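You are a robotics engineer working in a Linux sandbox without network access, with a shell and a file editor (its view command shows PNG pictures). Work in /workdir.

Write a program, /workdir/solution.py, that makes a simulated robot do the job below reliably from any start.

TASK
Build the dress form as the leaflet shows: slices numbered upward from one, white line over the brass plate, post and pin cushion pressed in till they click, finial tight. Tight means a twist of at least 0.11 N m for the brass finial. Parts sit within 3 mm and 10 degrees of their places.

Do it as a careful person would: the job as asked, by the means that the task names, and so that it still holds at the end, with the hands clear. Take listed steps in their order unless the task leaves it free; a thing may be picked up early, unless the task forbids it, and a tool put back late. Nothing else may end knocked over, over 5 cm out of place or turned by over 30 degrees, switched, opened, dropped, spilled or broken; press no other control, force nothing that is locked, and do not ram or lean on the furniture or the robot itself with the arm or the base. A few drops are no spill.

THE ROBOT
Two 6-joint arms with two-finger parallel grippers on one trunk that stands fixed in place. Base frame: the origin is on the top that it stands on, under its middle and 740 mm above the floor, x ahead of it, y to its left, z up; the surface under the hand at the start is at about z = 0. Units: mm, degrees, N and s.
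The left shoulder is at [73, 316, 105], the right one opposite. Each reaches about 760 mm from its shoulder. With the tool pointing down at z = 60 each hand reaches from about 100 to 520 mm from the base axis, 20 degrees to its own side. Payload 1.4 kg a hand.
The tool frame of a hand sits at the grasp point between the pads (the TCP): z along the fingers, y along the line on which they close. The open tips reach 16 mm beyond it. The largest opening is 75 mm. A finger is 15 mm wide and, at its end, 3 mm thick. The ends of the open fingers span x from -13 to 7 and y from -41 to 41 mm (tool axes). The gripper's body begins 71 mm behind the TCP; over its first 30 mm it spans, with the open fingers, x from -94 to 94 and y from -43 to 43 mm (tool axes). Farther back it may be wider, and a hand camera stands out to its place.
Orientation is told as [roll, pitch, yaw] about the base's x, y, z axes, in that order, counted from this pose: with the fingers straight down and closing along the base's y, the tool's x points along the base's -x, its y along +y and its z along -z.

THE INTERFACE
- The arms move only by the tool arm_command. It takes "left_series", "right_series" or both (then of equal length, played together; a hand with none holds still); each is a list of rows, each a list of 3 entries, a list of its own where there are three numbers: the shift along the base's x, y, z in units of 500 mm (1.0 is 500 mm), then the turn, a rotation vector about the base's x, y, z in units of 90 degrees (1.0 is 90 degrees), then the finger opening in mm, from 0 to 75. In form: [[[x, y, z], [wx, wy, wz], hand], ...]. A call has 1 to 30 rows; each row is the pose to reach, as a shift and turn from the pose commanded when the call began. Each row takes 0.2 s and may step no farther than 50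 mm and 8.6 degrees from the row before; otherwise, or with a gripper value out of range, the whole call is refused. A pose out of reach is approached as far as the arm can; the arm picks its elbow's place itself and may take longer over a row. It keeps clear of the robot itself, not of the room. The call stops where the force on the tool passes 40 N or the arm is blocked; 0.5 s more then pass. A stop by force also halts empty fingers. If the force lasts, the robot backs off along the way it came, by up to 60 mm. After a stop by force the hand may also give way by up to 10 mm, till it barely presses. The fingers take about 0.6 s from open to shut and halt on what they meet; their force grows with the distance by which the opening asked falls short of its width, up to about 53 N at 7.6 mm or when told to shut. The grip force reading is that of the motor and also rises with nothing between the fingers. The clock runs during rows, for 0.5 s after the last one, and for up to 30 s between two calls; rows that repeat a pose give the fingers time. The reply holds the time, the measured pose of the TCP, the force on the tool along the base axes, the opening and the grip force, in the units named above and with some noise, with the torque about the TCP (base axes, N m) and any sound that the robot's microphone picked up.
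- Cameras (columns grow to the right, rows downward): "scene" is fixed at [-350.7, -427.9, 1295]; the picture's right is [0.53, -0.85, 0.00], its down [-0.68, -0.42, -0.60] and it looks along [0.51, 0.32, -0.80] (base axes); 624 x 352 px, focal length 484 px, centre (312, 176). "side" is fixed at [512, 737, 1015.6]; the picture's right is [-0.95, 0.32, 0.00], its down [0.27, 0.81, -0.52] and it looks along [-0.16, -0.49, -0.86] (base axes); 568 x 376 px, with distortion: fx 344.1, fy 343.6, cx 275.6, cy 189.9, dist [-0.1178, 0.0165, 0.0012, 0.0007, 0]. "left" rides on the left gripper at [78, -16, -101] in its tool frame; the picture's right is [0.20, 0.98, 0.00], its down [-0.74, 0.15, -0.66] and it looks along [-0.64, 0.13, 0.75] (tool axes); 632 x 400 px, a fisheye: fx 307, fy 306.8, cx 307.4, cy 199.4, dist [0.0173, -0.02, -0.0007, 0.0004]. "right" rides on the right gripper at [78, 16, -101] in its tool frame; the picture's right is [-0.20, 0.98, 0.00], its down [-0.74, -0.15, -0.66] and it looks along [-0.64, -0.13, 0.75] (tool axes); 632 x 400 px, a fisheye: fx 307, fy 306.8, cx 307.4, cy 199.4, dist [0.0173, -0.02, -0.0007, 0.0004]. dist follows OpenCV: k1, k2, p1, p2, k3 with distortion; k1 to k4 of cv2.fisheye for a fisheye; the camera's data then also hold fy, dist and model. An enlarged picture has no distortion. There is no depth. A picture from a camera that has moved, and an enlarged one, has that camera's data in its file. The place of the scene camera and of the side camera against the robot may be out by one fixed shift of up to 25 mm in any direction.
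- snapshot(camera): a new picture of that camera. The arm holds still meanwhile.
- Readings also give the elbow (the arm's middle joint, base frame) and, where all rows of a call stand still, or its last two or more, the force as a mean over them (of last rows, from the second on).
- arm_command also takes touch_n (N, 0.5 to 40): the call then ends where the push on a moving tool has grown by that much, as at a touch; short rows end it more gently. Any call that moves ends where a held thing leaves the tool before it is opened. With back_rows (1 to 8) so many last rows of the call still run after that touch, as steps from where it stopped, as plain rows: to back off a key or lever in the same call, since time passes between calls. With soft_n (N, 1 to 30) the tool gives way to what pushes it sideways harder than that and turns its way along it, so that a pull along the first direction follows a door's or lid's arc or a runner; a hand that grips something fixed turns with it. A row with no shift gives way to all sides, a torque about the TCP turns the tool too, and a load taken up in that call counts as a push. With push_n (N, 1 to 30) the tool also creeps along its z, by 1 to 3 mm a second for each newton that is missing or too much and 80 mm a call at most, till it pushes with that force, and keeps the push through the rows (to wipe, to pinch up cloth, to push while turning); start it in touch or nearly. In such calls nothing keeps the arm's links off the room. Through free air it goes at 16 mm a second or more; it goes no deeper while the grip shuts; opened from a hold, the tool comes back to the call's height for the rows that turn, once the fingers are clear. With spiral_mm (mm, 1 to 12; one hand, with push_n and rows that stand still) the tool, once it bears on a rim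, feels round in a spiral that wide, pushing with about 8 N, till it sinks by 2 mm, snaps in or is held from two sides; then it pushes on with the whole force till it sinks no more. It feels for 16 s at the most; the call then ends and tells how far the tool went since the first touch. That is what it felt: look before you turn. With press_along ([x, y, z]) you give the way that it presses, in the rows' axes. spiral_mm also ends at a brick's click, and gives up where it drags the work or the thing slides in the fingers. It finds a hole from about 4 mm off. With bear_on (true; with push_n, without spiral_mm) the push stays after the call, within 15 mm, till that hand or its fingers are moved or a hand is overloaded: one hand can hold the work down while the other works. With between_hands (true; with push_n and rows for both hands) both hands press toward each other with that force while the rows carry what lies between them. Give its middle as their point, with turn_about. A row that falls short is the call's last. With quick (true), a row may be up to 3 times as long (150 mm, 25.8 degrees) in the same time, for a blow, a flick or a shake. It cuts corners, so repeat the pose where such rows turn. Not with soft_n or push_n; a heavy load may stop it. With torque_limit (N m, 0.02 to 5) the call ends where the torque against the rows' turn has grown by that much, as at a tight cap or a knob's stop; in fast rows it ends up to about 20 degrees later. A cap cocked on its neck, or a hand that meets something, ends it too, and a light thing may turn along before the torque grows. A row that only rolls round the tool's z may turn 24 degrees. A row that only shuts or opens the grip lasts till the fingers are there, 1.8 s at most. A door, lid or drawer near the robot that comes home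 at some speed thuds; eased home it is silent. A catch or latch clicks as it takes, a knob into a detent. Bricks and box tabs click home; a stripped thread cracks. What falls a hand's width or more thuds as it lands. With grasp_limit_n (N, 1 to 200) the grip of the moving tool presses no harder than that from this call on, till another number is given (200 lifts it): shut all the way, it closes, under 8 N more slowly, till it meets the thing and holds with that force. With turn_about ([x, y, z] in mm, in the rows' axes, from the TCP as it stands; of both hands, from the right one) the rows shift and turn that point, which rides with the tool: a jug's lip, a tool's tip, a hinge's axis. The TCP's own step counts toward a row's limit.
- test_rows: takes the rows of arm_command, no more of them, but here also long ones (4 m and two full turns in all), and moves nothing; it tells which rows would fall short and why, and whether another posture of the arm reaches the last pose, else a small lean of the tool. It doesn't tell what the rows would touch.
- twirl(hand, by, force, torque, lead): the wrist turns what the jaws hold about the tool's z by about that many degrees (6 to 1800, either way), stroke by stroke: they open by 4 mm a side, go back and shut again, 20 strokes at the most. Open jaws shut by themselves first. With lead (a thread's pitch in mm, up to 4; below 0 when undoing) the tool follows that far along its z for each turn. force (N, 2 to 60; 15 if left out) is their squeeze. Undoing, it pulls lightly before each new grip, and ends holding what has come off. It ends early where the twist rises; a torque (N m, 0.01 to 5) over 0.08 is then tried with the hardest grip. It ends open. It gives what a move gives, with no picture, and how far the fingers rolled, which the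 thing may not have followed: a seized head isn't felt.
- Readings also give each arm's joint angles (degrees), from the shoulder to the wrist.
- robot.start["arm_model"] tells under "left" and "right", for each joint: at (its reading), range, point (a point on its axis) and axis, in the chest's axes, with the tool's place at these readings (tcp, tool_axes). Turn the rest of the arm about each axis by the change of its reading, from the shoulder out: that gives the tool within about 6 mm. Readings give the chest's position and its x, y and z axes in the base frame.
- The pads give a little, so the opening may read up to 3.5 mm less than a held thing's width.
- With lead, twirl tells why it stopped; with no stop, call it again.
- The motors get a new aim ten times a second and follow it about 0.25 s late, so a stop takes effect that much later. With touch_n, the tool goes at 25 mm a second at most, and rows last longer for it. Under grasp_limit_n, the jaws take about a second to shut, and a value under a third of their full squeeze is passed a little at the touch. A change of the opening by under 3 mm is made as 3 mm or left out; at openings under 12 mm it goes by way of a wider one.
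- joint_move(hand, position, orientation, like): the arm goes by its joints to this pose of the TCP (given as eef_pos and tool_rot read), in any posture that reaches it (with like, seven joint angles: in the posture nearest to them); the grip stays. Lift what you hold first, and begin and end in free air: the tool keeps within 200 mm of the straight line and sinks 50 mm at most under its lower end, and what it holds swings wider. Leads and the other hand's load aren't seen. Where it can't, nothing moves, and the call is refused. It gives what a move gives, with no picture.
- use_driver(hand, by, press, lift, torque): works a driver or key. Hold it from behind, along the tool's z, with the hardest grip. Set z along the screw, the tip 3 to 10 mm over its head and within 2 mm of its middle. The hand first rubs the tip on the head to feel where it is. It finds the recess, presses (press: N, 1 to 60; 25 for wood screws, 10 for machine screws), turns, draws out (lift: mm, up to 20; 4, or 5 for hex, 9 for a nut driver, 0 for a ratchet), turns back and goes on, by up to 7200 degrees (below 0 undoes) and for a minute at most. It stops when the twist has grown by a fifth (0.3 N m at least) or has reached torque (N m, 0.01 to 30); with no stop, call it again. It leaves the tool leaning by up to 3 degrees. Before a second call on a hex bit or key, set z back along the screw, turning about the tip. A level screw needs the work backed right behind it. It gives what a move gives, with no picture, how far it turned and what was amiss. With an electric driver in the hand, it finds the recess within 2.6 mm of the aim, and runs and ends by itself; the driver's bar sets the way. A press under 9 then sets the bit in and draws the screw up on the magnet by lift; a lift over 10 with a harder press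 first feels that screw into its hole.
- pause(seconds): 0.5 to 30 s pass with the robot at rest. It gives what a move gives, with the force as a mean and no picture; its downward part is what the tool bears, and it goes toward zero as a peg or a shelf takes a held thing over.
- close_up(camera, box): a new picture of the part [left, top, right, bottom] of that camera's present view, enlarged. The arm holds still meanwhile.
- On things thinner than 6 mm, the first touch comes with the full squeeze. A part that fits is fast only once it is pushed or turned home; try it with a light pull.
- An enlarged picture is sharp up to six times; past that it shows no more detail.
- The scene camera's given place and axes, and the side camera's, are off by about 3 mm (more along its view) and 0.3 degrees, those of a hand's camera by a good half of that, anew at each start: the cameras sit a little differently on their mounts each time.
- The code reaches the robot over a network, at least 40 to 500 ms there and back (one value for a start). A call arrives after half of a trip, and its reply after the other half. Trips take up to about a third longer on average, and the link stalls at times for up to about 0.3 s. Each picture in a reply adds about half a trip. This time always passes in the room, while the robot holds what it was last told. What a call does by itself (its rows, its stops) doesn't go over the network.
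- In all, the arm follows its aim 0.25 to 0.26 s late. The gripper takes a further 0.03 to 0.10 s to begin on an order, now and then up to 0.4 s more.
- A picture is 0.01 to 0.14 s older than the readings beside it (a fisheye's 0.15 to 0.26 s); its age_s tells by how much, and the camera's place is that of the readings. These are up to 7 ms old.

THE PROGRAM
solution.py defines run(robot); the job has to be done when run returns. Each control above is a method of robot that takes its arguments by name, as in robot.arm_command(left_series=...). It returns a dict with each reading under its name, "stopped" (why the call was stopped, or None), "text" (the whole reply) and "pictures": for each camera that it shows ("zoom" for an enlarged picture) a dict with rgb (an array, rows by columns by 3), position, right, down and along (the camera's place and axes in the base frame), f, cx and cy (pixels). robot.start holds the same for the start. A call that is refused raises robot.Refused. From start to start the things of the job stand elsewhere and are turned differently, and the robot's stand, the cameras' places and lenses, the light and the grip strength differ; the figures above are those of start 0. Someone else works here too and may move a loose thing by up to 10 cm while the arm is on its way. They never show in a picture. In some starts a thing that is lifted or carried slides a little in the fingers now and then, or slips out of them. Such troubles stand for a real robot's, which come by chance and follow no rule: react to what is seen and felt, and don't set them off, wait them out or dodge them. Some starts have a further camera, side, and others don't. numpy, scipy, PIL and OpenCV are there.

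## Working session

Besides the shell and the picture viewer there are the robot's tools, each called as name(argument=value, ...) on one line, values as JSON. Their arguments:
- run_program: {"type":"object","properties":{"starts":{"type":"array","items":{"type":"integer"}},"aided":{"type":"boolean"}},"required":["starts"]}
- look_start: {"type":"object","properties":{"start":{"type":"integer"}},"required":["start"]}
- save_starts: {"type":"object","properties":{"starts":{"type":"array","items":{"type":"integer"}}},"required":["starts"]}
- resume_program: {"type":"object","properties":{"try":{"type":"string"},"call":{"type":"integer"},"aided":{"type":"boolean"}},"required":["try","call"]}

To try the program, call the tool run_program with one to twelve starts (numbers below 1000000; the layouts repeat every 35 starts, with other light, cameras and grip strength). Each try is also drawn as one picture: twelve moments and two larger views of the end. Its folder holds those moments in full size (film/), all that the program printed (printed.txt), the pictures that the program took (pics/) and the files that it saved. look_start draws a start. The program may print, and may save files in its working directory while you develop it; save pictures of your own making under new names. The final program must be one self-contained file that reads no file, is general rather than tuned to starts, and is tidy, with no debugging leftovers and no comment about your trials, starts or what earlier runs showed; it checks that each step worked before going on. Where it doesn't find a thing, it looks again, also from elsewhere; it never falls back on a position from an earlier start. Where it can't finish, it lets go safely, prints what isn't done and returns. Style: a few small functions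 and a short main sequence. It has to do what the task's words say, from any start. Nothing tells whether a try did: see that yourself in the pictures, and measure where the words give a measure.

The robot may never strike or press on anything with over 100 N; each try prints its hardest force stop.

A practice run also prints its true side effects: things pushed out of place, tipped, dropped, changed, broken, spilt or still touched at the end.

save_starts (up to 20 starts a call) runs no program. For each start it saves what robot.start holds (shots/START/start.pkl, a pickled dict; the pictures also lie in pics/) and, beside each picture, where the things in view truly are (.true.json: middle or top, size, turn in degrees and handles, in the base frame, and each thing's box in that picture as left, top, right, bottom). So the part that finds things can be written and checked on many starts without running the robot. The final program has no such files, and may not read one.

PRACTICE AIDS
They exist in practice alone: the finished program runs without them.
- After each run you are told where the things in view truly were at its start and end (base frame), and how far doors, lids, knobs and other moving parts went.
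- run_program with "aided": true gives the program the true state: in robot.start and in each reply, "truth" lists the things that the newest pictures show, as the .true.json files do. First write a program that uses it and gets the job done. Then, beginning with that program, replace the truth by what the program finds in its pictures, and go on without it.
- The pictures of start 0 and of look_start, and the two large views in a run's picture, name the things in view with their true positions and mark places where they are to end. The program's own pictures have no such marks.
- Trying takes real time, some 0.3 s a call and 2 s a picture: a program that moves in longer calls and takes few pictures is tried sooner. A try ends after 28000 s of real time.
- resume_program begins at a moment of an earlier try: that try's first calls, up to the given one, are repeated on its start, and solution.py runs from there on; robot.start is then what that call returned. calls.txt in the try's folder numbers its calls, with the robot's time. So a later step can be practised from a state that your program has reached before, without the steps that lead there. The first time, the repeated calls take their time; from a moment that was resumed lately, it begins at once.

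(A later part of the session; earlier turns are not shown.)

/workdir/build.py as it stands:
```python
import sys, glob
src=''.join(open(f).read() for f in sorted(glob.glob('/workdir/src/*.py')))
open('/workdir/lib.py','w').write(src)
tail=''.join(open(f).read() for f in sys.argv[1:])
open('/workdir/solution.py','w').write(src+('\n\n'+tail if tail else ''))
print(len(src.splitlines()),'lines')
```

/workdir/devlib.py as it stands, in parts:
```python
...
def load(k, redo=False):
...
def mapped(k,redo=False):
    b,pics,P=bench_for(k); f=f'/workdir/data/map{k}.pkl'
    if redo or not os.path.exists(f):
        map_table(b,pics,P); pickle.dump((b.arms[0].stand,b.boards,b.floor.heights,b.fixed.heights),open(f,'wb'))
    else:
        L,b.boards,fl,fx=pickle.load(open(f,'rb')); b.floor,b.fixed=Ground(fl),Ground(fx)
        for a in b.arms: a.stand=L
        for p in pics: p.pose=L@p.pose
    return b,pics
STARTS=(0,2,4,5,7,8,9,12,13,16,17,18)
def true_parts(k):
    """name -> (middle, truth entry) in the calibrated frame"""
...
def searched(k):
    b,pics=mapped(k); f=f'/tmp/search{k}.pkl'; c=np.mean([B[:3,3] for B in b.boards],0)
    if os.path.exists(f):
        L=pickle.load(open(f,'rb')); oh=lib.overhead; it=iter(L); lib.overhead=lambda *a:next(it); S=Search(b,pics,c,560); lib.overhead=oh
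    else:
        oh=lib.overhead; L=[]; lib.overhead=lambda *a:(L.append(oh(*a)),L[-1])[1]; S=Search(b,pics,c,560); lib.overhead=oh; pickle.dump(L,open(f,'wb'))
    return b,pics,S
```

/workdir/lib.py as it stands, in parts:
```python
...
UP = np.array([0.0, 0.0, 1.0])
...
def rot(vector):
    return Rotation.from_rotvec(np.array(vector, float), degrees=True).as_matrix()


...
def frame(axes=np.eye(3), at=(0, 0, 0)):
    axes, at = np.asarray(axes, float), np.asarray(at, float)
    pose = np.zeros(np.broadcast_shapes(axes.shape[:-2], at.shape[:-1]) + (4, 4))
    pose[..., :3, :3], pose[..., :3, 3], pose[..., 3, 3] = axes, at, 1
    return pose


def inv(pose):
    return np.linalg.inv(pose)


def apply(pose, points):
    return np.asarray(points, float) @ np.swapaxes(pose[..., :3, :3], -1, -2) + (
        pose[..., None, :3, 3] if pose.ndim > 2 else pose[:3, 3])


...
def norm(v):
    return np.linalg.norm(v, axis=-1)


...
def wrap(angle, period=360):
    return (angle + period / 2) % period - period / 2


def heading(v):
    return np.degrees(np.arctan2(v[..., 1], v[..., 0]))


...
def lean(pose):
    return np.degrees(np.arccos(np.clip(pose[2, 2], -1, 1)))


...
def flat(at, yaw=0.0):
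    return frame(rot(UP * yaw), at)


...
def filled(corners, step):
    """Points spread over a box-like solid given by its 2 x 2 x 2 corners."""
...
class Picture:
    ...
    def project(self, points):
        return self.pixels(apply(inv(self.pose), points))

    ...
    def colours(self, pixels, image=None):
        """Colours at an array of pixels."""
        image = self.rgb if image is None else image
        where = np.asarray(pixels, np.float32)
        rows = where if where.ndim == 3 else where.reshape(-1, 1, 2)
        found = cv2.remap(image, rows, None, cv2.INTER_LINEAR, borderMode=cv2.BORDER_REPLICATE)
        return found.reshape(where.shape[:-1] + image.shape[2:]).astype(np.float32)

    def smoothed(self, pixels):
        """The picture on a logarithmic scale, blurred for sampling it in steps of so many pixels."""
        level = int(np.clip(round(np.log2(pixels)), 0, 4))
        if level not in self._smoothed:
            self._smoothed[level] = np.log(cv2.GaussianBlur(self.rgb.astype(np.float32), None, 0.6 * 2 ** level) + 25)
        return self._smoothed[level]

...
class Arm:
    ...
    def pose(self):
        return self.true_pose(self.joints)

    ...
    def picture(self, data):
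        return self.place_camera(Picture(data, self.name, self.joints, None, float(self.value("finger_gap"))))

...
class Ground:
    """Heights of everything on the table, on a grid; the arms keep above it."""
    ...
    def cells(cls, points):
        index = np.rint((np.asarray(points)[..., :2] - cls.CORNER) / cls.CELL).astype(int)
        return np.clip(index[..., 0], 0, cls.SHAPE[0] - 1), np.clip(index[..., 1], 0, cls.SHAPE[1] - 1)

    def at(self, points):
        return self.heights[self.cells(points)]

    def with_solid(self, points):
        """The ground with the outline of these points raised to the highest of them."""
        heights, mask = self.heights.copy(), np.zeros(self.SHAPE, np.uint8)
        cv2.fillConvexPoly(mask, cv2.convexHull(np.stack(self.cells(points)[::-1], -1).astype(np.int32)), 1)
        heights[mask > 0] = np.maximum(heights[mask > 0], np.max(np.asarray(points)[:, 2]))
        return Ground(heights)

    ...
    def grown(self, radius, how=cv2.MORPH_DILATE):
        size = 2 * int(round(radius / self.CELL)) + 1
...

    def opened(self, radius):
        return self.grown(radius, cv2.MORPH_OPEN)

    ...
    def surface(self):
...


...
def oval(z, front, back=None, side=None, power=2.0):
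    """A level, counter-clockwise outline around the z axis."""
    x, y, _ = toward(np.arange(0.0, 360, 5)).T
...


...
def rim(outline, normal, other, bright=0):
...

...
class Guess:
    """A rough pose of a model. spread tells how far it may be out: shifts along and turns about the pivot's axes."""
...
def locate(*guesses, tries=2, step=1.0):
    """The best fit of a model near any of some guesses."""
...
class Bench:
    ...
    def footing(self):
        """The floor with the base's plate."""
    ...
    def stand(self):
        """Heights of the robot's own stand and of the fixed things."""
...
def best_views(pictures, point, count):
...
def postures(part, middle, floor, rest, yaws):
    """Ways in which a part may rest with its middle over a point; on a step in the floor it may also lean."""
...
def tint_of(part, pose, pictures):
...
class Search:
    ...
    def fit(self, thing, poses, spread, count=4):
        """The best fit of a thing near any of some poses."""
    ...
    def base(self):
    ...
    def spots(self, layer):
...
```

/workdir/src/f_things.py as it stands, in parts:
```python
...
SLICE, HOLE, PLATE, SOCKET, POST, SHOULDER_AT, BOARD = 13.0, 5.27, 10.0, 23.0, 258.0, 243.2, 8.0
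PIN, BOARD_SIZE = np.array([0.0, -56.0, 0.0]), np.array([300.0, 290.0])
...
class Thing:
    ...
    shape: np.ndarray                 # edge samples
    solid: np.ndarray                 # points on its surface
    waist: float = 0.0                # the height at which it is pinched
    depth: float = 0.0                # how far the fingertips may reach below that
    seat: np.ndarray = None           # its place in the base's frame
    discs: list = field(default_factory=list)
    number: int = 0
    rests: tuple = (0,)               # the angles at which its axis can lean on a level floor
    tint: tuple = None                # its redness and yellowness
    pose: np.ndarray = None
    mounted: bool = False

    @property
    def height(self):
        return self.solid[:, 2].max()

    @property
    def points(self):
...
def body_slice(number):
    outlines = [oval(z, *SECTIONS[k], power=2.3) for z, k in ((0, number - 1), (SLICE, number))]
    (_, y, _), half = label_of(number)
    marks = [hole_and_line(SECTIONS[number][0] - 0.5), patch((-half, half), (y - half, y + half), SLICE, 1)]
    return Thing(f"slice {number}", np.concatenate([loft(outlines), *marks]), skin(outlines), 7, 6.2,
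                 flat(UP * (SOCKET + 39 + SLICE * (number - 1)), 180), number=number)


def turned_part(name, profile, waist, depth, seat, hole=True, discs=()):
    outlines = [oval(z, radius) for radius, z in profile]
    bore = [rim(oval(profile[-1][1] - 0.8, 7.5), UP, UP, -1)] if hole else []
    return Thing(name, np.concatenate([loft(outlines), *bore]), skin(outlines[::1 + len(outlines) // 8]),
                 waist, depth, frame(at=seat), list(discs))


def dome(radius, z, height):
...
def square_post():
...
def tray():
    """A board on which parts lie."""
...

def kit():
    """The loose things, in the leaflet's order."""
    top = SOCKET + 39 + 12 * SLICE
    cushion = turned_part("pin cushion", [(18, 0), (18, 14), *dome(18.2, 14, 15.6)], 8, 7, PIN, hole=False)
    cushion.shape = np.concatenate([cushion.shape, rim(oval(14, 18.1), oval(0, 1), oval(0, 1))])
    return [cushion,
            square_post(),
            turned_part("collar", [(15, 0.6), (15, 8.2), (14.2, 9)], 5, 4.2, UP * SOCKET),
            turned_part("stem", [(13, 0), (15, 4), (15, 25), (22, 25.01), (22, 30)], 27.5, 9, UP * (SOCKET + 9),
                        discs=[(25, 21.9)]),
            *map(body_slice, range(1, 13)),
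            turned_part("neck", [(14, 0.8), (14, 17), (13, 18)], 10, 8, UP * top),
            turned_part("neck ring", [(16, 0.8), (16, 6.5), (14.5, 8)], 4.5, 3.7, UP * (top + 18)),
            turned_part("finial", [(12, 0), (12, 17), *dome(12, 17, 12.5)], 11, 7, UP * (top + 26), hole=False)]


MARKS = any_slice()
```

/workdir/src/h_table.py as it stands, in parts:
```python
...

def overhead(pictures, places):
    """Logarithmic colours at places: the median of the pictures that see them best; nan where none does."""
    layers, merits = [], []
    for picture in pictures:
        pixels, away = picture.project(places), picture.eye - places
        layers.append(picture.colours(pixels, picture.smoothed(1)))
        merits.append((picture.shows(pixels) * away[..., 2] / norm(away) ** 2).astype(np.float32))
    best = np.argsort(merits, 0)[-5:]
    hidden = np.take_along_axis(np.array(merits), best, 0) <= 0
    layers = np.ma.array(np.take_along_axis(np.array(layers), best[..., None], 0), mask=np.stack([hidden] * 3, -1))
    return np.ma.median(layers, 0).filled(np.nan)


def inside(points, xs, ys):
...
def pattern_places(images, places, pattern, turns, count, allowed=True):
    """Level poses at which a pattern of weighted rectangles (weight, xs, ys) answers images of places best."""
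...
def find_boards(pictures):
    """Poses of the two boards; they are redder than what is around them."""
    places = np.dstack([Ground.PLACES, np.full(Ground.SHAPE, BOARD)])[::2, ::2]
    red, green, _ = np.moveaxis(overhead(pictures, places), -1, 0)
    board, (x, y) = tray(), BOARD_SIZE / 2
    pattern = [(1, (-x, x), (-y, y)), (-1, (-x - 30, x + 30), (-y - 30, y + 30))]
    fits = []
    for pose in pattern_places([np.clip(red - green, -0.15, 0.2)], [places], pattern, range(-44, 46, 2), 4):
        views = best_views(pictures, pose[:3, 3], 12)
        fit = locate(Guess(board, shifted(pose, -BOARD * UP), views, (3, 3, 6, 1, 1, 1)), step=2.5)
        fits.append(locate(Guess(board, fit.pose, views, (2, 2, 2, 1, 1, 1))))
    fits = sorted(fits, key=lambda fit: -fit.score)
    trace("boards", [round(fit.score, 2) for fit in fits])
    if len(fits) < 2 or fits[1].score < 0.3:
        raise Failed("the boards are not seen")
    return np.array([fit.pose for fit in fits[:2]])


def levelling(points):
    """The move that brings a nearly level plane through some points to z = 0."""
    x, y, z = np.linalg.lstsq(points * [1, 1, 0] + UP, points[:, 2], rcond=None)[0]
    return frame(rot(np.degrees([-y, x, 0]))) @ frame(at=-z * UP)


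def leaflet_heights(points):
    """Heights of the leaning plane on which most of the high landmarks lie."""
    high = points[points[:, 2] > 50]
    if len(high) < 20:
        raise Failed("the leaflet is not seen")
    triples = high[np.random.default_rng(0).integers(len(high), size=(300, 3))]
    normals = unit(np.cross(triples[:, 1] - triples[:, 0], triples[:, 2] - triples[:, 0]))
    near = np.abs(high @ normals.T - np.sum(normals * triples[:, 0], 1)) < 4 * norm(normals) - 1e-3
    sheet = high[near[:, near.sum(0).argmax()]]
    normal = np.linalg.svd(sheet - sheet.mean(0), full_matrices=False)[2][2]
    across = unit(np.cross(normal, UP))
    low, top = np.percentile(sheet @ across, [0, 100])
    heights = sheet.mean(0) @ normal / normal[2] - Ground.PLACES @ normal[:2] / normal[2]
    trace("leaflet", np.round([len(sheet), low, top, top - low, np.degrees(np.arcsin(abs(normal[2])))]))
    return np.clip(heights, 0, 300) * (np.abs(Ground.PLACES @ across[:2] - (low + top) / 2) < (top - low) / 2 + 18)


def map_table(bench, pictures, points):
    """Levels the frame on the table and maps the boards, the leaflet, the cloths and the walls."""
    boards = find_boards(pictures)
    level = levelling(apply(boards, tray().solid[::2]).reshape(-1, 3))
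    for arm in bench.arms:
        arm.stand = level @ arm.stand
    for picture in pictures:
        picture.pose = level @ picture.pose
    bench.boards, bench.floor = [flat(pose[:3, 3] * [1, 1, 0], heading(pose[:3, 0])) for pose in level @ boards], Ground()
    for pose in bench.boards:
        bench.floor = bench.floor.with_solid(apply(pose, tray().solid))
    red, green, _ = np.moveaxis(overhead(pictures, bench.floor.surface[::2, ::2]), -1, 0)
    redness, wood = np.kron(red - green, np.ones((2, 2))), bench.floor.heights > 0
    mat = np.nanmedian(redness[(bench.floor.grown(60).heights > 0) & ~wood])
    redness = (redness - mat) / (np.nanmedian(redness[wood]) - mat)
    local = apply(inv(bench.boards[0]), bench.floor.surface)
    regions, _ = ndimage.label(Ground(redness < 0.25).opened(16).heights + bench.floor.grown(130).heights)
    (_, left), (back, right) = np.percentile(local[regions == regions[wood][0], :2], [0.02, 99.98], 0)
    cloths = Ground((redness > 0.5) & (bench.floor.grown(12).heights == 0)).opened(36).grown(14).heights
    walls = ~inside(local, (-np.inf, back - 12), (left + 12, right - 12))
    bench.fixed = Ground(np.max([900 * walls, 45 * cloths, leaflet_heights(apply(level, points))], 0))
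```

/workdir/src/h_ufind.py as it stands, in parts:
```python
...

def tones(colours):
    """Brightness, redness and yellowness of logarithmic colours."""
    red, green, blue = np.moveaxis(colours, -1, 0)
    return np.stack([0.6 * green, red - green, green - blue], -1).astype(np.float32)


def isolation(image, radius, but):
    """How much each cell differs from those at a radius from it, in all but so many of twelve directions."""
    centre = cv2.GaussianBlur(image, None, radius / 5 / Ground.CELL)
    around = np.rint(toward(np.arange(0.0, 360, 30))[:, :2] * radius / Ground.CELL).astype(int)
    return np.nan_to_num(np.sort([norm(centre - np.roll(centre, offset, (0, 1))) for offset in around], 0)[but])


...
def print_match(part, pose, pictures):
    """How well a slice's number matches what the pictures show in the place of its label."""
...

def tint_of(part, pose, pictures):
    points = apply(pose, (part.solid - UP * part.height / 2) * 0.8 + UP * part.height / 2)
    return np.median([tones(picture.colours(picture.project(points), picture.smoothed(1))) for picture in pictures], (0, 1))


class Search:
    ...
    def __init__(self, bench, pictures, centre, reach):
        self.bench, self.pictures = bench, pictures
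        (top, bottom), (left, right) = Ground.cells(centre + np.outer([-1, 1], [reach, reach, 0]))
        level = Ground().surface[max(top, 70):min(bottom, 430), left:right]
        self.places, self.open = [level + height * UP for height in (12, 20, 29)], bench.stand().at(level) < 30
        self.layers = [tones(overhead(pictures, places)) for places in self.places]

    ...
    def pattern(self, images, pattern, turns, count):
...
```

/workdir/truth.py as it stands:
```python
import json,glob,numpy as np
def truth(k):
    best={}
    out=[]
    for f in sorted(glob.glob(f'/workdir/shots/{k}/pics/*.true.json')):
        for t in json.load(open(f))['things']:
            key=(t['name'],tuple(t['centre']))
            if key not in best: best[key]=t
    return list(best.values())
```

```bash
cd /workdir && export OMP_NUM_THREADS=1 OPENBLAS_NUM_THREADS=1 && sed -i 's/max(top, 70):min(bottom, 430)/max(top, 40):min(bottom, 430)/' src/h_ufind.py && python3 build.py && rm /tmp/search*.pkl; cat > t_g.py <<'E'
from devlib import *
import time,sys
ims=[]
for k in map(int,sys.argv[1:]):
  b,pics,S=searched(k); T=true_parts(k)
  V=[np.nan_to_num(l[...,0],nan=2.5) for l in S.layers[:2]]
  W=[np.nan_to_num(l[...,0]-0.5*np.abs(l[...,2])-.5*np.abs(l[...,1]),nan=2.5) for l in S.layers[:2]]
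  P1=[(-1, (-5, 5), (-5, 5)), (0.7, (7, 20), (-2.5, 2.5)), (0.7, (-9, 9), (-27, -13)), (-0.4, (-16, 16), (-12, 14))]
  P2=[(-1, (-4, 4), (-4, 4)), (1, (8, 19), (-2, 2)), (1, (-8, 8), (-26, -14)), (-1, (-16, 16), (-12, 14))]
  for name,I,P in (('hat',[ndimage.white_tophat(v,13).clip(0,.25)-ndimage.black_tophat(v,9).clip(0,.25) for v in V],P1),
     ('hatW',[ndimage.white_tophat(w,13).clip(0,.25)-ndimage.black_tophat(v,9).clip(0,.25) for v,w in zip(V,W)],P1),
     ('med',[(v-ndimage.median_filter(v,15)).clip(-.2,.2) for v in V],P1),
     ('medW2',[(w-ndimage.median_filter(w,15)).clip(0,.2)+(v-ndimage.median_filter(v,15)).clip(-.2,0) for v,w in zip(V,W)],P2)):
    C=S.pattern(I, P, range(0,360,10), 40); row=[]
    for n,(c,t) in T.items():
        if 'slice' not in n: continue
        d=[norm((c-p[:3,3])[:2]) for p in C]; i=int(np.argmin(d))
        e=wrap(heading(C[i][:3,0])+90-t['yaw'])
        if i>11 or d[i]>7 or abs(e)>12: row.append(f"{n[6:]}:{i}" + (f"(d{d[i]:.0f},y{e:.0f})" if d[i]>7 or abs(e)>12 else ''))
    print(k,name,' '.join(row))
E
(python3 t_g.py 0 2 4 5 7 8 > /tmp/o1 & python3 t_g.py 9 12 13 16 17 18 > /tmp/o2; wait); cat /tmp/o1 /tmp/o2 | sort -k2,2 -s
```

```text
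1892 lines
0 hat 4:13 5:22 6:11(d4,y-169) 7:1(d3,y178) 8:12 10:16 12:17(d2,y170)
2 hat 1:2(d8,y10) 2:32 5:22 6:19 10:36(d72,y-176) 11:6(d3,y-90) 12:15(d6,y-62)
4 hat 1:16(d8,y7) 2:2(d2,y-88) 4:18 5:6(d2,y-170) 6:14(d5,y-180) 7:4(d2,y26) 8:19 9:15(d4,y-90) 10:23 11:11(d1,y-90) 12:21
5 hat 2:20 5:14 6:23 8:19 9:13(d2,y-90) 10:17(d4,y31) 12:35
7 hat 1:5(d1,y19) 2:27 3:14 4:17 5:30(d3,y21) 6:19 7:20 8:25 9:15(d3,y-99) 10:32(d5,y32) 12:13
8 hat 1:14 2:13 3:4(d2,y-100) 5:5(d4,y38) 6:8(d2,y-171) 8:16 9:12(d3,y-90) 10:19 11:1(d2,y-90) 12:18(d2,y-175)
9 hat 5:13(d3,y42) 6:12 10:14 12:17
12 hat 2:16 4:31 5:24 6:13 7:15 9:17(d4,y-89) 10:39 11:14(d2,y-89) 12:4(d3,y-180)
13 hat 2:23 3:4(d4,y-89) 4:35 5:26 6:22(d3,y12) 7:13 8:14 9:19 10:32 12:30
16 hat 1:20 2:8(d3,y-92) 3:14 4:12 5:28 6:10(d6,y-175) 7:13 8:24 10:31 12:25
17 hat 1:4(d4,y-85) 3:19 5:12 9:1(d3,y-90) 10:14 12:21
18 hat 1:16 2:17(d1,y16) 4:26 5:18(d2,y98) 6:25(d0,y-170) 7:5(d3,y13) 8:14 9:9(d5,y-82) 10:24(d3,y-114) 12:33
0 hatW 5:20 6:12(d4,y-159) 8:13 12:21(d2,y-70)
2 hatW 2:28 5:16 6:14(d7,y-3) 10:30 12:13
4 hatW 2:14 5:18 6:17(d7,y-70) 7:2(d2,y16) 9:22 10:13 11:21 12:20
5 hatW 2:16 6:18(d14,y30) 8:15 10:12 12:36
7 hatW 2:12 3:13 5:16 6:19 8:20 9:15 10:30 11:17
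8 hatW 6:21(d2,y-61) 10:14 12:15(d2,y-165)
9 hatW 2:12 4:13 12:14(d1,y111)
12 hatW 4:20 5:16 7:14 9:13 10:25 11:12 12:9(d3,y-170)
13 hatW 4:30 5:19 6:17(d10,y-78) 10:27 11:14 12:25
16 hatW 4:12 5:26 6:22(d7,y-125) 7:13 8:21 10:28(d4,y28) 12:19
17 hatW 3:13 10:12 12:15(d2,y-69)
18 hatW 2:14 4:13 6:29 7:3(d3,y13) 10:33 12:24
0 med 12:14
2 med 12:10(d6,y-72)
4 med 
5 med 12:14
7 med 
8 med 2:1(d10,y-1) 12:13
9 med 
12 med 12:14(d3,y-80)
13 med 10:12
16 med 
17 med 
18 med 10:12 12:15
0 medW2 5:14 6:12
2 medW2 1:1(d8,y10) 8:9(d9,y0) 12:6(d1,y-72)
4 medW2 1:2(d3,y17) 4:4(d7,y0) 5:13 9:5(d7,y0)
5 medW2 
7 medW2 3:7(d8,y-11) 4:12 5:13
8 medW2 2:0(d9,y9) 6:12 8:13
9 medW2 3:1(d12,y-0) 4:12 6:7(d11,y-1)
12 medW2 9:1(d9,y1)
13 medW2 5:12
16 medW2 
17 medW2 4:7(d7,y-0)
18 medW2 4:15 5:14 6:13 12:9(d2,y18)
```

```bash
cd /workdir && export OMP_NUM_THREADS=1 OPENBLAS_NUM_THREADS=1 && cat > t_g.py <<'E'
from devlib import *
import time,sys
out={}
for k in map(int,sys.argv[1:]):
  b,pics,S=searched(k); T=true_parts(k); b.base.pose=S.base().pose; floor=b.footing()
  wood=np.nanmedian(S.layers[0][b.floor.at(S.places[0])>0],0)
  sl=np.array([c for n,(c,t) in T.items() if 'slice' in n]+[b.base.pose[:3,3]])
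  row=[]
  for part in [p for p in b.parts if not p.number and p is not b.post]:
    res=[]
    for L in range(3):
      sp=S.spots(L)[:45]
      for s in sp:
        if abs(s[2]-floor.at(s)-min(part.height,22))>5.5 or norm((sl-s)[:,:2]).min()<32: continue
        f=S.fit(part,postures(part,s,floor,0,[0]),(5,5,1,2,2,.1),3)
        mid=apply(f.pose,UP*part.height/2)
        ok=norm(mid-T[part.name][0])<6 if part.name in T else None
        res.append((f.score,ok,mid,tint_of(part,f.pose,best_views(pics,mid,3))-wood,lean(f.pose)))
    out[k,part.name]=sorted(res,key=lambda r:-r[0])
pickle.dump(out,open(f'/tmp/r{sys.argv[1]}.pkl','wb'))
E
time (python3 t_g.py 0 2 4 5 7 8 > /tmp/o1 & python3 t_g.py 9 12 13 16 17 18 > /tmp/o2; wait); python3 - <<'E'
from devlib import *
R={**pickle.load(open('/tmp/r0.pkl','rb')),**pickle.load(open('/tmp/r9.pkl','rb'))}
for n in ('pin cushion','finial','collar','stem','neck','neck ring'):
    print(n)
    for k in STARTS:
        r=R[k,n]; g=next((x for x in r if x[1]),None) if n not in('pin cushion','finial') else r[0]
        bad=next((x for x in r if g is None or norm(x[2]-g[2])>15),None)
        print('  ',k,len(r),*(('%.2f'%g[0],g[3],round(g[4])) if g else ('--',)),g[2].round() if g and n in('pin cushion','finial') else '','| bad %.2f'%bad[0],bad[3])
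E
```

```text
pin cushion
   0 25 0.64 [-0.13  0.6  -0.3 ] 1 [252. 385.  24.] | bad 0.34 [-0.23  0.01 -0.05]
   2 20 0.58 [-0.15  0.51 -0.29] 15 [274. 554.  19.] | bad 0.30 [-0.11 -0.18 -0.23]
   4 22 0.55 [-0.2   0.58 -0.32] 1 [330. 559.  16.] | bad 0.34 [-0.15 -0.19 -0.26]
   5 19 0.30 [-0.05 -0.16 -0.14] 8 [521. 179.  24.] | bad 0.30 [ 0.38 -0.21 -0.23]
   7 24 0.71 [-0.14  0.42 -0.29] 1 [460. 779.  23.] | bad 0.35 [ 0.34 -0.21 -0.25]
   8 22 0.72 [-0.2   0.61 -0.32] 1 [237. 403.  24.] | bad 0.34 [-0.17  0.09 -0.03]
   9 21 0.73 [-0.18  0.56 -0.29] 1 [ 78. 155.  16.] | bad 0.33 [-0.25 -0.02 -0.08]
   12 24 0.60 [-0.22  0.56 -0.28] 2 [348. 691.  15.] | bad 0.35 [-0.35  0.03 -0.08]
   13 23 0.42 [-0.25  0.59 -0.32] 1 [186. 731.  15.] | bad 0.25 [0.01 0.05 0.49]
   16 15 0.60 [-0.02  0.38 -0.25] 1 [475. 874.  15.] | bad 0.33 [ 0.3  -0.18 -0.2 ]
   17 23 0.54 [ 0.01  0.35 -0.24] 0 [337. 894.  16.] | bad 0.38 [ 0.19 -0.01 -0.07]
   18 20 0.67 [-0.18  0.61 -0.31] 1 [193. 494.  23.] | bad 0.30 [ 0.08 -0.22 -0.05]
finial
   0 25 0.37 [-0.47  0.02 -0.07] 0 [ 595. -310.   14.] | bad 0.36 [ 0.03 -0.34 -0.14]
   2 20 0.42 [-0.05  0.01  0.53] 0 [ 459. -207.   23.] | bad 0.33 [-0.06 -0.08 -0.  ]
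   4 22 0.61 [-0.03 -0.    0.54] 0 [ 453. -209.   23.] | bad 0.42 [ 0.2  -0.18 -0.15]
   5 19 0.49 [0.03 0.03 0.55] 0 [477.  91.  23.] | bad 0.34 [ 0.1  -0.15 -0.12]
   7 24 0.66 [-0.08  0.03  0.59] 1 [477.  89.  23.] | bad 0.48 [ 0.19 -0.17 -0.15]
   8 22 0.48 [0.12 0.01 0.61] 0 [ 464. -202.   23.] | bad 0.39 [-0.16  0.1  -0.02]
   9 21 0.53 [0.07 0.04 0.6 ] 0 [ 466. -504.   23.] | bad 0.43 [ 0.08 -0.45  0.03]
   12 24 0.62 [0.01 0.01 0.59] 0 [ 460. -111.   23.] | bad 0.43 [-0.37  0.04 -0.07]
   13 23 0.50 [0.03 0.05 0.57] 1 [461. -16.  23.] | bad 0.40 [-0.44  0.09 -0.05]
   16 15 0.59 [0.11 0.04 0.55] 0 [462.  95.  23.] | bad 0.40 [ 0.1  -0.19 -0.14]
   17 23 0.71 [0.15 0.04 0.57] 0 [474. 102.  23.] | bad 0.41 [ 0.14 -0.16 -0.12]
   18 20 0.54 [0.05 0.02 0.6 ] 0 [456.   9.  23.] | bad 0.37 [ 0.11 -0.17 -0.13]
collar
   0 24 0.46 [ 0.08 -0.01  0.44] 2  | bad 0.39 [-0.14  0.04 -0.07]
   2 22 0.51 [ 0.03 -0.01  0.56] 1  | bad 0.45 [-0.22  0.06 -0.07]
   4 25 0.60 [-0.09 -0.03  0.35] 1  | bad 0.40 [-0.23  0.01 -0.11]
   5 16 0.39 [ 0.05 -0.    0.49] 1  | bad 0.37 [-0.23  0.01 -0.1 ]
   7 21 0.53 [-0.   -0.05  0.26] 1  | bad 0.45 [-0.24  0.03 -0.08]
   8 19 0.57 [-0.09 -0.02  0.39] 1  | bad 0.35 [-0.22  0.01 -0.11]
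   9 23 0.59 [ 0.11 -0.    0.58] 1  | bad 0.48 [-0.18  0.04 -0.07]
   12 25 0.61 [0.09 0.01 0.66] 1  | bad 0.42 [-0.12  0.08 -0.07]
   13 21 0.35 [ 0.02 -0.01  0.51] 0  | bad 0.40 [-0.17  0.06 -0.07]
   16 21 0.50 [0.19 0.02 0.51] 1  | bad 0.39 [-0.06  0.02 -0.08]
   17 25 0.62 [0.16 0.   0.42] 1  | bad 0.50 [0.1  0.18 0.02]
   18 30 0.40 [-0.13 -0.01  0.39] 1  | bad 0.47 [-0.09 -0.25 -0.19]
stem
   0 25 0.48 [-0.31  0.02 -0.06] 1  | bad 0.28 [-0.15  0.    0.21]
   2 20 0.54 [-0.19  0.07 -0.07] 0  | bad 0.24 [-0.4  -0.22 -0.24]
   4 22 0.63 [-0.2   0.09 -0.08] 0  | bad 0.28 [-0.21  0.01  0.15]
   5 19 --  | bad 0.26 [-0.17 -0.27 -0.15]
   7 24 --  | bad 0.28 [ 0.08 -0.18 -0.16]
   8 22 --  | bad 0.33 [ 0.08 -0.19 -0.13]
   9 21 0.54 [-0.15  0.08 -0.05] 0  | bad 0.33 [-0.05 -0.16 -0.1 ]
   12 24 0.28 [-0.42  0.03 -0.08] 25  | bad 0.28 [ 0.03 -0.22 -0.19]
   13 23 0.38 [-0.21  0.1  -0.03] 1  | bad 0.34 [-0.1  -0.17 -0.13]
   16 15 0.48 [-0.2   0.02 -0.07] 1  | bad 0.30 [-0.06 -0.2  -0.14]
   17 23 0.48 [-0.18 -0.   -0.07] 0  | bad 0.28 [ 0.04 -0.2  -0.2 ]
   18 20 0.62 [-0.22  0.08 -0.05] 0  | bad 0.31 [-0.08 -0.01 -0.01]
neck
   0 25 0.39 [ 0.34 -0.17 -0.12] 24  | bad 0.28 [-0.3   0.   -0.07]
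   2 20 0.40 [ 0.45 -0.2  -0.16] 23  | bad 0.29 [-0.05 -0.21 -0.24]
   4 22 0.52 [ 0.32 -0.2  -0.16] 1  | bad 0.37 [-0.23 -0.04  0.36]
   5 19 0.37 [ 0.3  -0.15 -0.11] 0  | bad 0.32 [-0.22 -0.   -0.12]
   7 24 0.64 [ 0.23 -0.17 -0.14] 1  | bad 0.35 [-0.15 -0.19 -0.24]
   8 22 0.44 [ 0.19 -0.18 -0.13] 0  | bad 0.31 [-0.05 -0.2  -0.25]
   9 21 0.60 [ 0.19 -0.15 -0.09] 0  | bad 0.35 [-0.02 -0.01  0.48]
   12 24 0.55 [ 0.31 -0.21 -0.2 ] 1  | bad 0.35 [0.08 0.01 0.59]
   13 23 0.44 [ 0.07 -0.16 -0.13] 0  | bad 0.27 [-0.26  0.1  -0.03]
   16 15 0.66 [ 0.15 -0.17 -0.14] 1  | bad 0.32 [0.09 0.02 0.48]
   17 23 0.64 [ 0.24 -0.16 -0.11] 0  | bad 0.31 [0.09 0.13 0.  ]
   18 20 0.62 [ 0.31 -0.17 -0.13] 0  | bad 0.32 [-0.12 -0.01  0.23]
neck ring
   0 25 0.45 [-0.14  0.03 -0.07] 1  | bad 0.49 [ 0.08 -0.01  0.45]
   2 23 0.49 [-0.16  0.04 -0.09] 0  | bad 0.44 [ 0.03 -0.01  0.53]
   4 26 0.49 [-0.23  0.   -0.1 ] 26  | bad 0.56 [-0.09 -0.03  0.35]
   5 16 0.43 [-0.21  0.01 -0.09] 1  | bad 0.41 [ 0.06 -0.    0.48]
   7 21 0.52 [-0.23  0.03 -0.08] 0  | bad 0.47 [-0.01 -0.06  0.25]
   8 21 0.53 [-0.2   0.01 -0.1 ] 0  | bad 0.56 [-0.12 -0.02  0.38]
   9 24 0.56 [-0.18  0.03 -0.07] 0  | bad 0.50 [ 0.1  -0.01  0.54]
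   12 27 0.46 [-0.12  0.08 -0.07] 25  | bad 0.54 [0.09 0.01 0.64]
   13 22 0.43 [-0.16  0.06 -0.07] 0  | bad 0.41 [ 0.02 -0.01  0.49]
   16 21 0.51 [-0.05  0.02 -0.07] 1  | bad 0.48 [0.17 0.02 0.5 ]
   17 26 0.61 [0.1  0.18 0.02] 0  | bad 0.53 [ 0.16 -0.    0.42]
   18 30 0.50 [-0.13  0.03 -0.07] 0  | bad 0.33 [ 0.03 -0.22 -0.19]
real	2m9.626s
user	4m0.114s
sys	0m1.667s
```

```bash
cd /workdir && export OMP_NUM_THREADS=1 OPENBLAS_NUM_THREADS=1 && python3 - <<'E'
s=open('src/f_things.py').read()
s=s.replace("    tint: tuple = None                # its redness and yellowness\n","    tint: tuple = None                # its brightness, redness and yellowness against the boards\n")
s=s.replace('''def turned_part(name, profile, waist, depth, seat, hole=True, discs=()):''','''def turned_part(name, profile, waist, depth, seat, hole=True, **more):''')
s=s.replace("waist, depth, frame(at=seat), list(discs))","waist, depth, frame(at=seat), **more)")
s=s.replace("number - 1)), 180), number=number)","number - 1)), 180), number=number)")
a=s.index('def kit():'); b=s.index("\n\nMARKS")
s=s[:a]+'''def kit():
    """The loose things, in the leaflet's order."""
    top = SOCKET + 39 + 12 * SLICE
    cushion = turned_part("pin cushion", [(18, 0), (18, 14), *dome(18.2, 14, 15.6)], 8, 7, PIN, hole=False,
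                          rests=(0, 90), tint=(-0.15, 0.5, -0.28))
    cushion.shape = np.concatenate([cushion.shape, rim(oval(14, 18.1), oval(0, 1), oval(0, 1))])
    return [cushion,
            square_post(),
            turned_part("collar", [(15, 0.6), (15, 8.2), (14.2, 9)], 5, 4.2, UP * SOCKET, tint=(0.05, 0, 0.47)),
            turned_part("stem", [(13, 0), (15, 4), (15, 25), (22, 25.01), (22, 30)], 27.5, 9, UP * (SOCKET + 9),
                        discs=[(25, 21.9)], rests=(0, 72, 180), tint=(-0.25, 0.05, -0.06)),
            *map(body_slice, range(1, 13)),
            turned_part("neck", [(14, 0.8), (14, 17), (13, 18)], 10, 8, UP * top, rests=(0, 90), tint=(0.27, -0.17, -0.14)),
            turned_part("neck ring", [(16, 0.8), (16, 6.5), (14.5, 8)], 4.5, 3.7, UP * (top + 18), tint=(-0.13, 0.05, -0.07)),
            turned_part("finial", [(12, 0), (12, 17), *dome(12, 17, 12.5)], 11, 7, UP * (top + 26), hole=False,
                        rests=(0, 90), tint=(0.05, 0.02, 0.57))]
'''+s[b:]
open('src/f_things.py','w').write(s)
s=open('src/h_table.py').read()
s=s.replace('''def overhead(pictures, places):
    """Logarithmic colours at places: the median of the pictures that see them best; nan where none does."""''','''def tones(colours):
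    """Brightness, redness and yellowness of logarithmic colours."""
    red, green, blue = np.moveaxis(colours, -1, 0)
    return np.stack([0.6 * green, red - green, green - blue], -1)


def overhead(pictures, places):
    """Tones at places: the median of the pictures that see them best; nan where none does."""''')
s=s.replace("return np.ma.median(layers, 0).filled(np.nan)","return tones(np.ma.median(layers, 0).filled(np.nan))")
s=s.replace("    red, green, _ = np.moveaxis(overhead(pictures, places), -1, 0)\n","")
s=s.replace("[np.clip(red - green, -0.15, 0.2)]","[overhead(pictures, places)[..., 1].clip(-0.15, 0.2)]")
a=s.index("def levelling"); b=s.index("def leaflet_heights")
s=s[:a]+'''def level(bench, pictures, points):
    """Moves the frame so that a nearly level plane through some points comes to z = 0. Returns that move."""
    x, y, z = np.linalg.lstsq(points * [1, 1, 0] + UP, points[:, 2], rcond=None)[0]
    move = frame(rot(np.degrees([-y, x, 0]))) @ frame(at=-z * UP)
    for arm in bench.arms:
        arm.stand = move @ arm.stand
    for thing in [*pictures, *(thing for thing in [bench.base, *bench.parts] if thing.pose is not None)]:
        thing.pose = move @ thing.pose
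    return move


'''+s[b:]
a=s.index("def map_table")
s=s[:a]+'''def map_table(bench, pictures, points):
    """Levels the frame on the table and maps the boards, the leaflet, the cloths and the walls."""
    boards = find_boards(pictures)
    move = level(bench, pictures, apply(boards, tray().solid[::2]).reshape(-1, 3))
    boards, bench.floor = [flat(pose[:3, 3] * [1, 1, 0], heading(pose[:3, 0])) for pose in move @ boards], Ground()
    for pose in boards:
        bench.floor = bench.floor.with_solid(apply(pose, tray().solid))
    image, wood = overhead(pictures, bench.floor.surface[::2, ::2]).repeat(2, 0).repeat(2, 1), bench.floor.heights > 0
    bench.centre, bench.wood = np.mean(boards, 0)[:3, 3], np.nanmedian(image[wood], 0)
    mat = np.nanmedian(image[(bench.floor.grown(60).heights > 0) & ~wood, 1])
    redness = (image[..., 1] - mat) / (bench.wood[1] - mat)
    regions, _ = ndimage.label(Ground(redness < 0.25).opened(16).heights + bench.floor.grown(130).heights)
    local = apply(inv(boards[0]), bench.floor.surface)
    (_, right), (back, left) = np.percentile(local[regions == regions[wood][0], :2], [0.02, 99.98], 0)
    walls = ~inside(local, (-np.inf, back - 12), (right + 12, left - 12))
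    cloths = Ground((redness > 0.5) & (bench.floor.grown(12).heights == 0)).opened(36).grown(10).heights
    bench.fixed = Ground(np.max([900 * walls, 45 * cloths, leaflet_heights(apply(move, points))], 0))
'''
open('src/h_table.py','w').write(s)
s=open('src/h_ufind.py').read()
a=s.index("def tones"); b=s.index("def isolation"); s=s[:a]+s[b:]
s=s[:s.index("def tint_of")]+'''def unlike(bench, part, tone):
    """How far a tone is from a part's own; about 1 is usual."""
    return norm((tone - bench.wood - part.tint) / [0.25, 0.13, 0.2])


def merit(bench, part, fit, pictures):
    """How plainly a fit shows that very part, by its edges and its number or colour; above 0.3 it counts as seen."""
    if part.number:
        return fit.score + print_match(part, fit.pose, pictures) - 0.75
    if part.tint is None:
        return fit.score
    points = apply(fit.pose, 0.8 * part.solid + 0.1 * part.height * UP)
    tone = np.median([tones(picture.colours(picture.project(points), picture.smoothed(1))) for picture in pictures], (0, 1))
    return fit.score - 0.15 * max(0, unlike(bench, part, tone) - 1.2)


class Search:
    """Looks for things around a point, in pictures taken from several sides."""

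    def __init__(self, bench, pictures, centre, reach):
        self.bench, self.pictures, self.found = bench, pictures, {}
        (top, bottom), (left, right) = Ground.cells(centre + np.outer([-1, 1], [reach, reach, 0]))
        area = Ground().surface[max(top, 40):min(bottom, 430), left:right]
        self.places, self.open = [area + height * UP for height in (12, 20, 29)], bench.stand().at(area) < 30
        self.layers = [overhead(pictures, places) for places in self.places]
        self.brightness = [np.nan_to_num(layer[..., 0], nan=bench.wood[0]) for layer in self.layers]

    def fit(self, thing, poses, spread, count=4):
        """The best fit of a thing near any of some poses: its merit, the thing and its pose."""
        middles = [pose @ frame(at=UP * thing.height / 2) for pose in poses]
        views = best_views(self.pictures, middles[0][:3, 3], count)
        if len(views) < 2:
            return -1.0, thing, poses[0]
        guesses = [Guess(thing, pose, views, spread, middle) for pose, middle in zip(poses, middles)]
        fit = locate(*guesses, tries=2 + len(poses) // 12, step=1.5)
        return merit(self.bench, thing, fit, views), thing, fit.pose

    def pattern(self, images, pattern, turns, count):
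        return pattern_places(images, self.places, pattern, turns, count, self.open)

    def taken(self, point):
        return any(cKDTree(part.points[:, :2]).query(point[:2])[0] < 6 or norm((part.middle - point)[:2]) < 0.55 * part.radius * (part.radius < 60)
                   for part in self.found)

    def accept(self, fits):
        """Gives things their poses, the plainest first and one to a place."""
        for value, thing, pose in sorted(fits, key=lambda fit: -fit[0]):
            if value > 0.3 and thing not in self.found and not self.taken(apply(pose, UP * thing.height / 2)):
                thing.pose, self.found[thing] = pose, value

    def base(self):
        brass = self.pattern([self.layers[0][..., 2]], [(1, (-9, 9), (-28, 28)), (-1, (-18, 18), (-37, 37))], range(0, 180, 4), 4)
        poses = [pose @ flat((0, 0, PLATE - pose[2, 3]), turn) @ flat((42, 0, 0)) for pose in brass for turn in (0, 180)]
        return [self.fit(self.bench.base, [pose], (3, 3, 1, 0.2, 0.2, 3), 6) for pose in poses]

    def post(self):
        post, floor, fits = self.bench.post, self.bench.footing(), []
        for places, image in zip(self.places, self.brightness):
            bar = [(1, (-125, 125), (-4, 4)), (-1, (-125, 125), (-14, 14))]
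            for middle in pattern_places([ndimage.white_tophat(image, 9).clip(0, 0.2)], [places], bar, range(0, 180, 2), 2, self.open):
                poses = [middle @ frame(rot(UP * turn) @ rot([0, 90, 0]), -5 * UP) @ frame(at=-UP * 126) for turn in (0, 180)]
                fits += [self.fit(post, [pose], (1.5, 2.5, 5, 1, 1, 1), 6) for pose in poses]
        return fits

    def slices(self, parts):
        marks = [(-1, (-5, 5), (-5, 5)), (0.7, (7, 18), (-2.5, 2.5)), (0.7, (-8, 8), (-25, -12)), (-0.4, (-16, 16), (-12, 14))]
        images = [(image - ndimage.median_filter(image, 15)).clip(-0.2, 0.2) for image in self.brightness[:2]]
        floor, fits = self.bench.footing(), []
        for pose in self.pattern(images, marks, range(0, 360, 10), 22):
            value, _, pose = self.fit(MARKS, postures(MARKS, pose[:3, 3], floor, 0, [heading(pose[:3, 0])]), (3, 3, 3, 3, 3, 5))
            if value > 0.25:
                views = best_views(self.pictures, pose[:3, 3], 3)
                for part in sorted(parts, key=lambda part: -print_match(part, pose, views))[:3]:
                    fits.append(self.fit(part, [pose], (1, 1, 1.5, 3, 3, 3)))
        return fits

    def spots(self):
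        """Places where something stands out from the floor, with its tone there; the plainest first."""
        spots = []
        for places, layer in zip(self.places, self.layers):
            strength = np.maximum(isolation(layer, 11, 1), isolation(layer, 28, 1)) * self.open
            peaks = (strength == ndimage.maximum_filter(strength, 13)) & (strength > 0.15)
            spots += zip(strength[peaks], places[peaks], cv2.medianBlur(cv2.medianBlur(layer, 5), 5)[peaks])
        return [spot[1:] for spot in sorted(spots, key=lambda spot: -spot[0])]

    def anywhere(self, part, spots, rests):
        """Fits of a part, resting in any of some ways, at the spots that may be it."""
        floor, tried, fits = self.bench.footing(), [], []
        for point, tone in spots:
            fresh = not self.taken(point) and all(norm(point - other) > 10 for other in tried)
            if len(tried) < 12 and fresh and (part.number or unlike(self.bench, part, tone * [0, 1, 1] + (self.bench.wood + part.tint) * [1, 0, 0]) < 1.8):
                tried.append(point)
                poses = [pose for rest in rests for pose in postures(part, point, floor, rest, range(0, 360, 15) if part.number or rest % 180 else [0])]
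                fits.append(self.fit(part, poses, (6, 6, 1, 3, 3, 4 if part.number or rests[0] else 0.1), 3))
        return fits

    def take_stock(self, parts):
        """Finds what it can of some loose parts."""
        if self.bench.post in parts:
            self.accept(self.post())
        self.accept(self.slices([part for part in parts if part.number]))
        spots = self.spots()
        self.accept([fit for part in parts if part.tint for fit in self.anywhere(part, spots, [0])])
        for part in parts:
            if self.found.get(part, 0) < 0.42 and (part.number and part not in self.found or len(part.rests) > 1):
                known = [(self.found.pop(part), part, part.pose)] if part in self.found else []
                self.accept(known + self.anywhere(part, spots, part.rests[1:] or [0]))
'''
open('src/h_ufind.py','w').write(s)
s=open('devlib.py').read()
s=s.replace("pickle.dump((b.arms[0].stand,b.boards,b.floor.heights,b.fixed.heights)","pickle.dump((b.arms[0].stand,b.centre,b.wood,b.floor.heights,b.fixed.heights)").replace("L,b.boards,fl,fx=","L,b.centre,b.wood,fl,fx=").replace("c=np.mean([B[:3,3] for B in b.boards],0)","c=b.centre")
open('devlib.py','w').write(s)
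E
python3 build.py; rm data/map*.pkl /tmp/search*.pkl; cat > t_f.py <<'E'
from devlib import *
import time,sys
lib.trace=lambda *a,**k:None
for k in map(int,sys.argv[1:]):
    b,pics,S=searched(k); t=time.time()
    S.accept(S.base()); S.found.pop(b.base); S.take_stock(b.parts); T=true_parts(k); row=[]
    for p in b.parts:
        if p not in S.found: row.append(f'MISSING {p.name} {T.get(p.name,[None])[0]}'); continue
        if p.name in T:
            c,tt=T[p.name]; d=norm((p.points.min(0)+p.points.max(0))/2-c); dl=lean(p.pose)-tt['tilt']
            dy=wrap(heading(p.pose[:3,0])+90-tt['yaw']) if p.number else 0
            if d>4.5 or abs(dl)>6 or abs(dy)>5 or S.found[p]<.42: row.append(f'{p.name} m{S.found[p]:.2f} d{d:.0f} l{dl:.0f} y{dy:.0f}')
        elif not p.number: row.append(f'{p.name[:4]} m{S.found[p]:.2f} {(apply(inv(b.base.pose),p.middle)).round()} l{lean(p.pose):.0f}'+(f' dir{p.pose[1,2]:.0f}' if p is b.post else ''))
    print(k,f't{time.time()-t:.0f}',' | '.join(row),flush=True)
    pickle.dump({p.name:p.pose for p in b.parts+[b.base]},open(f'data/found{k}.pkl','wb'))
E
(python3 t_f.py 0 2 4 5 7 8 > /tmp/o1 & python3 t_f.py 9 12 13 16 17 18 > /tmp/o2; wait); cat /tmp/o1 /tmp/o2
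```

```text
1946 lines
0 t31 pin  m0.67 [-90. 251.  15.] l2 | post m0.56 [166. 257.  15.] l90 dir-1 | slice 9 m0.41 d1 l1 y0 | neck m0.40 d1 l2 y0 | fini m0.45 [ 146. -342.   14.] l1
2 t42 MISSING pin cushion None | post m0.61 [171. 266.  16.] l90 dir1 | slice 1 m0.81 d5 l1 y-1 | slice 9 m0.41 d1 l1 y-1 | neck m0.40 d3 l-2 y0 | fini m0.42 [ 139. -345.   14.] l0
4 t23 pin  m0.57 [ 13. 424.   6.] l2 | post m0.60 [169. 255.  16.] l90 dir-1 | fini m0.64 [ 142. -344.   14.] l0
5 t30 MISSING pin cushion None | post m0.47 [163. 260.  14.] l90 dir-1 | collar m0.39 d2 l1 y0 | neck m0.37 d1 l1 y0 | fini m0.49 [ 151. -341.   13.] l1
7 t25 pin  m0.76 [116. 345.  13.] l2 | post m0.68 [169. 255.  15.] l90 dir-1 | MISSING neck ring [468.01 857.2    4.  ] | fini m0.78 [ 141. -345.   14.] l1
8 t43 pin  m0.71 [-83. 262.  15.] l2 | post m0.61 [170. 254.  16.] l90 dir-1 | collar m0.55 d5 l1 y0 | MISSING stem [ 538.09 -121.31   17.  ] | neck m0.38 d177 l90 y0 | neck ring m0.53 d5 l0 y0 | fini m0.49 [ 140. -345.   13.] l0
9 t25 pin  m0.76 [-239.  318.    7.] l2 | post m0.65 [171. 254.  15.] l90 dir-1 | fini m0.55 [ 139. -346.   13.] l1
12 t53 pin  m0.66 [  9. 455.   6.] l3 | post m0.54 [165. 268.  16.] l89 dir1 | stem m0.36 d8 l22 y0 | fini m0.66 [ 146. -343.   14.] l1
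13 t34 pin  m0.43 [-165.  391.    6.] l2 | post m0.38 [163. 266.  14.] l90 dir-1 | collar m0.35 d2 l0 y0 | stem m0.37 d3 l1 y0 | slice 6 m0.68 d3 l-7 y-4 | slice 10 m0.49 d5 l1 y2 | slice 12 m0.41 d2 l1 y-2 | fini m0.51 [ 153. -339.   14.] l1
16 t23 pin  m0.65 [154. 436.   5.] l2 | post m0.63 [166. 257.  15.] l90 dir-1 | fini m0.61 [ 145. -344.   13.] l0
17 t24 pin  m0.53 [ 12. 451.   6.] l1 | post m0.62 d12 l0 y0 | fini m0.70 [ 140. -344.   14.] l1
18 t23 pin  m0.71 [-107.  150.   14.] l1 | post m0.61 [170. 254.  15.] l90 dir-1 | MISSING collar [462.73 556.82  13.  ] | fini m0.53 [ 141. -344.   13.] l0
```

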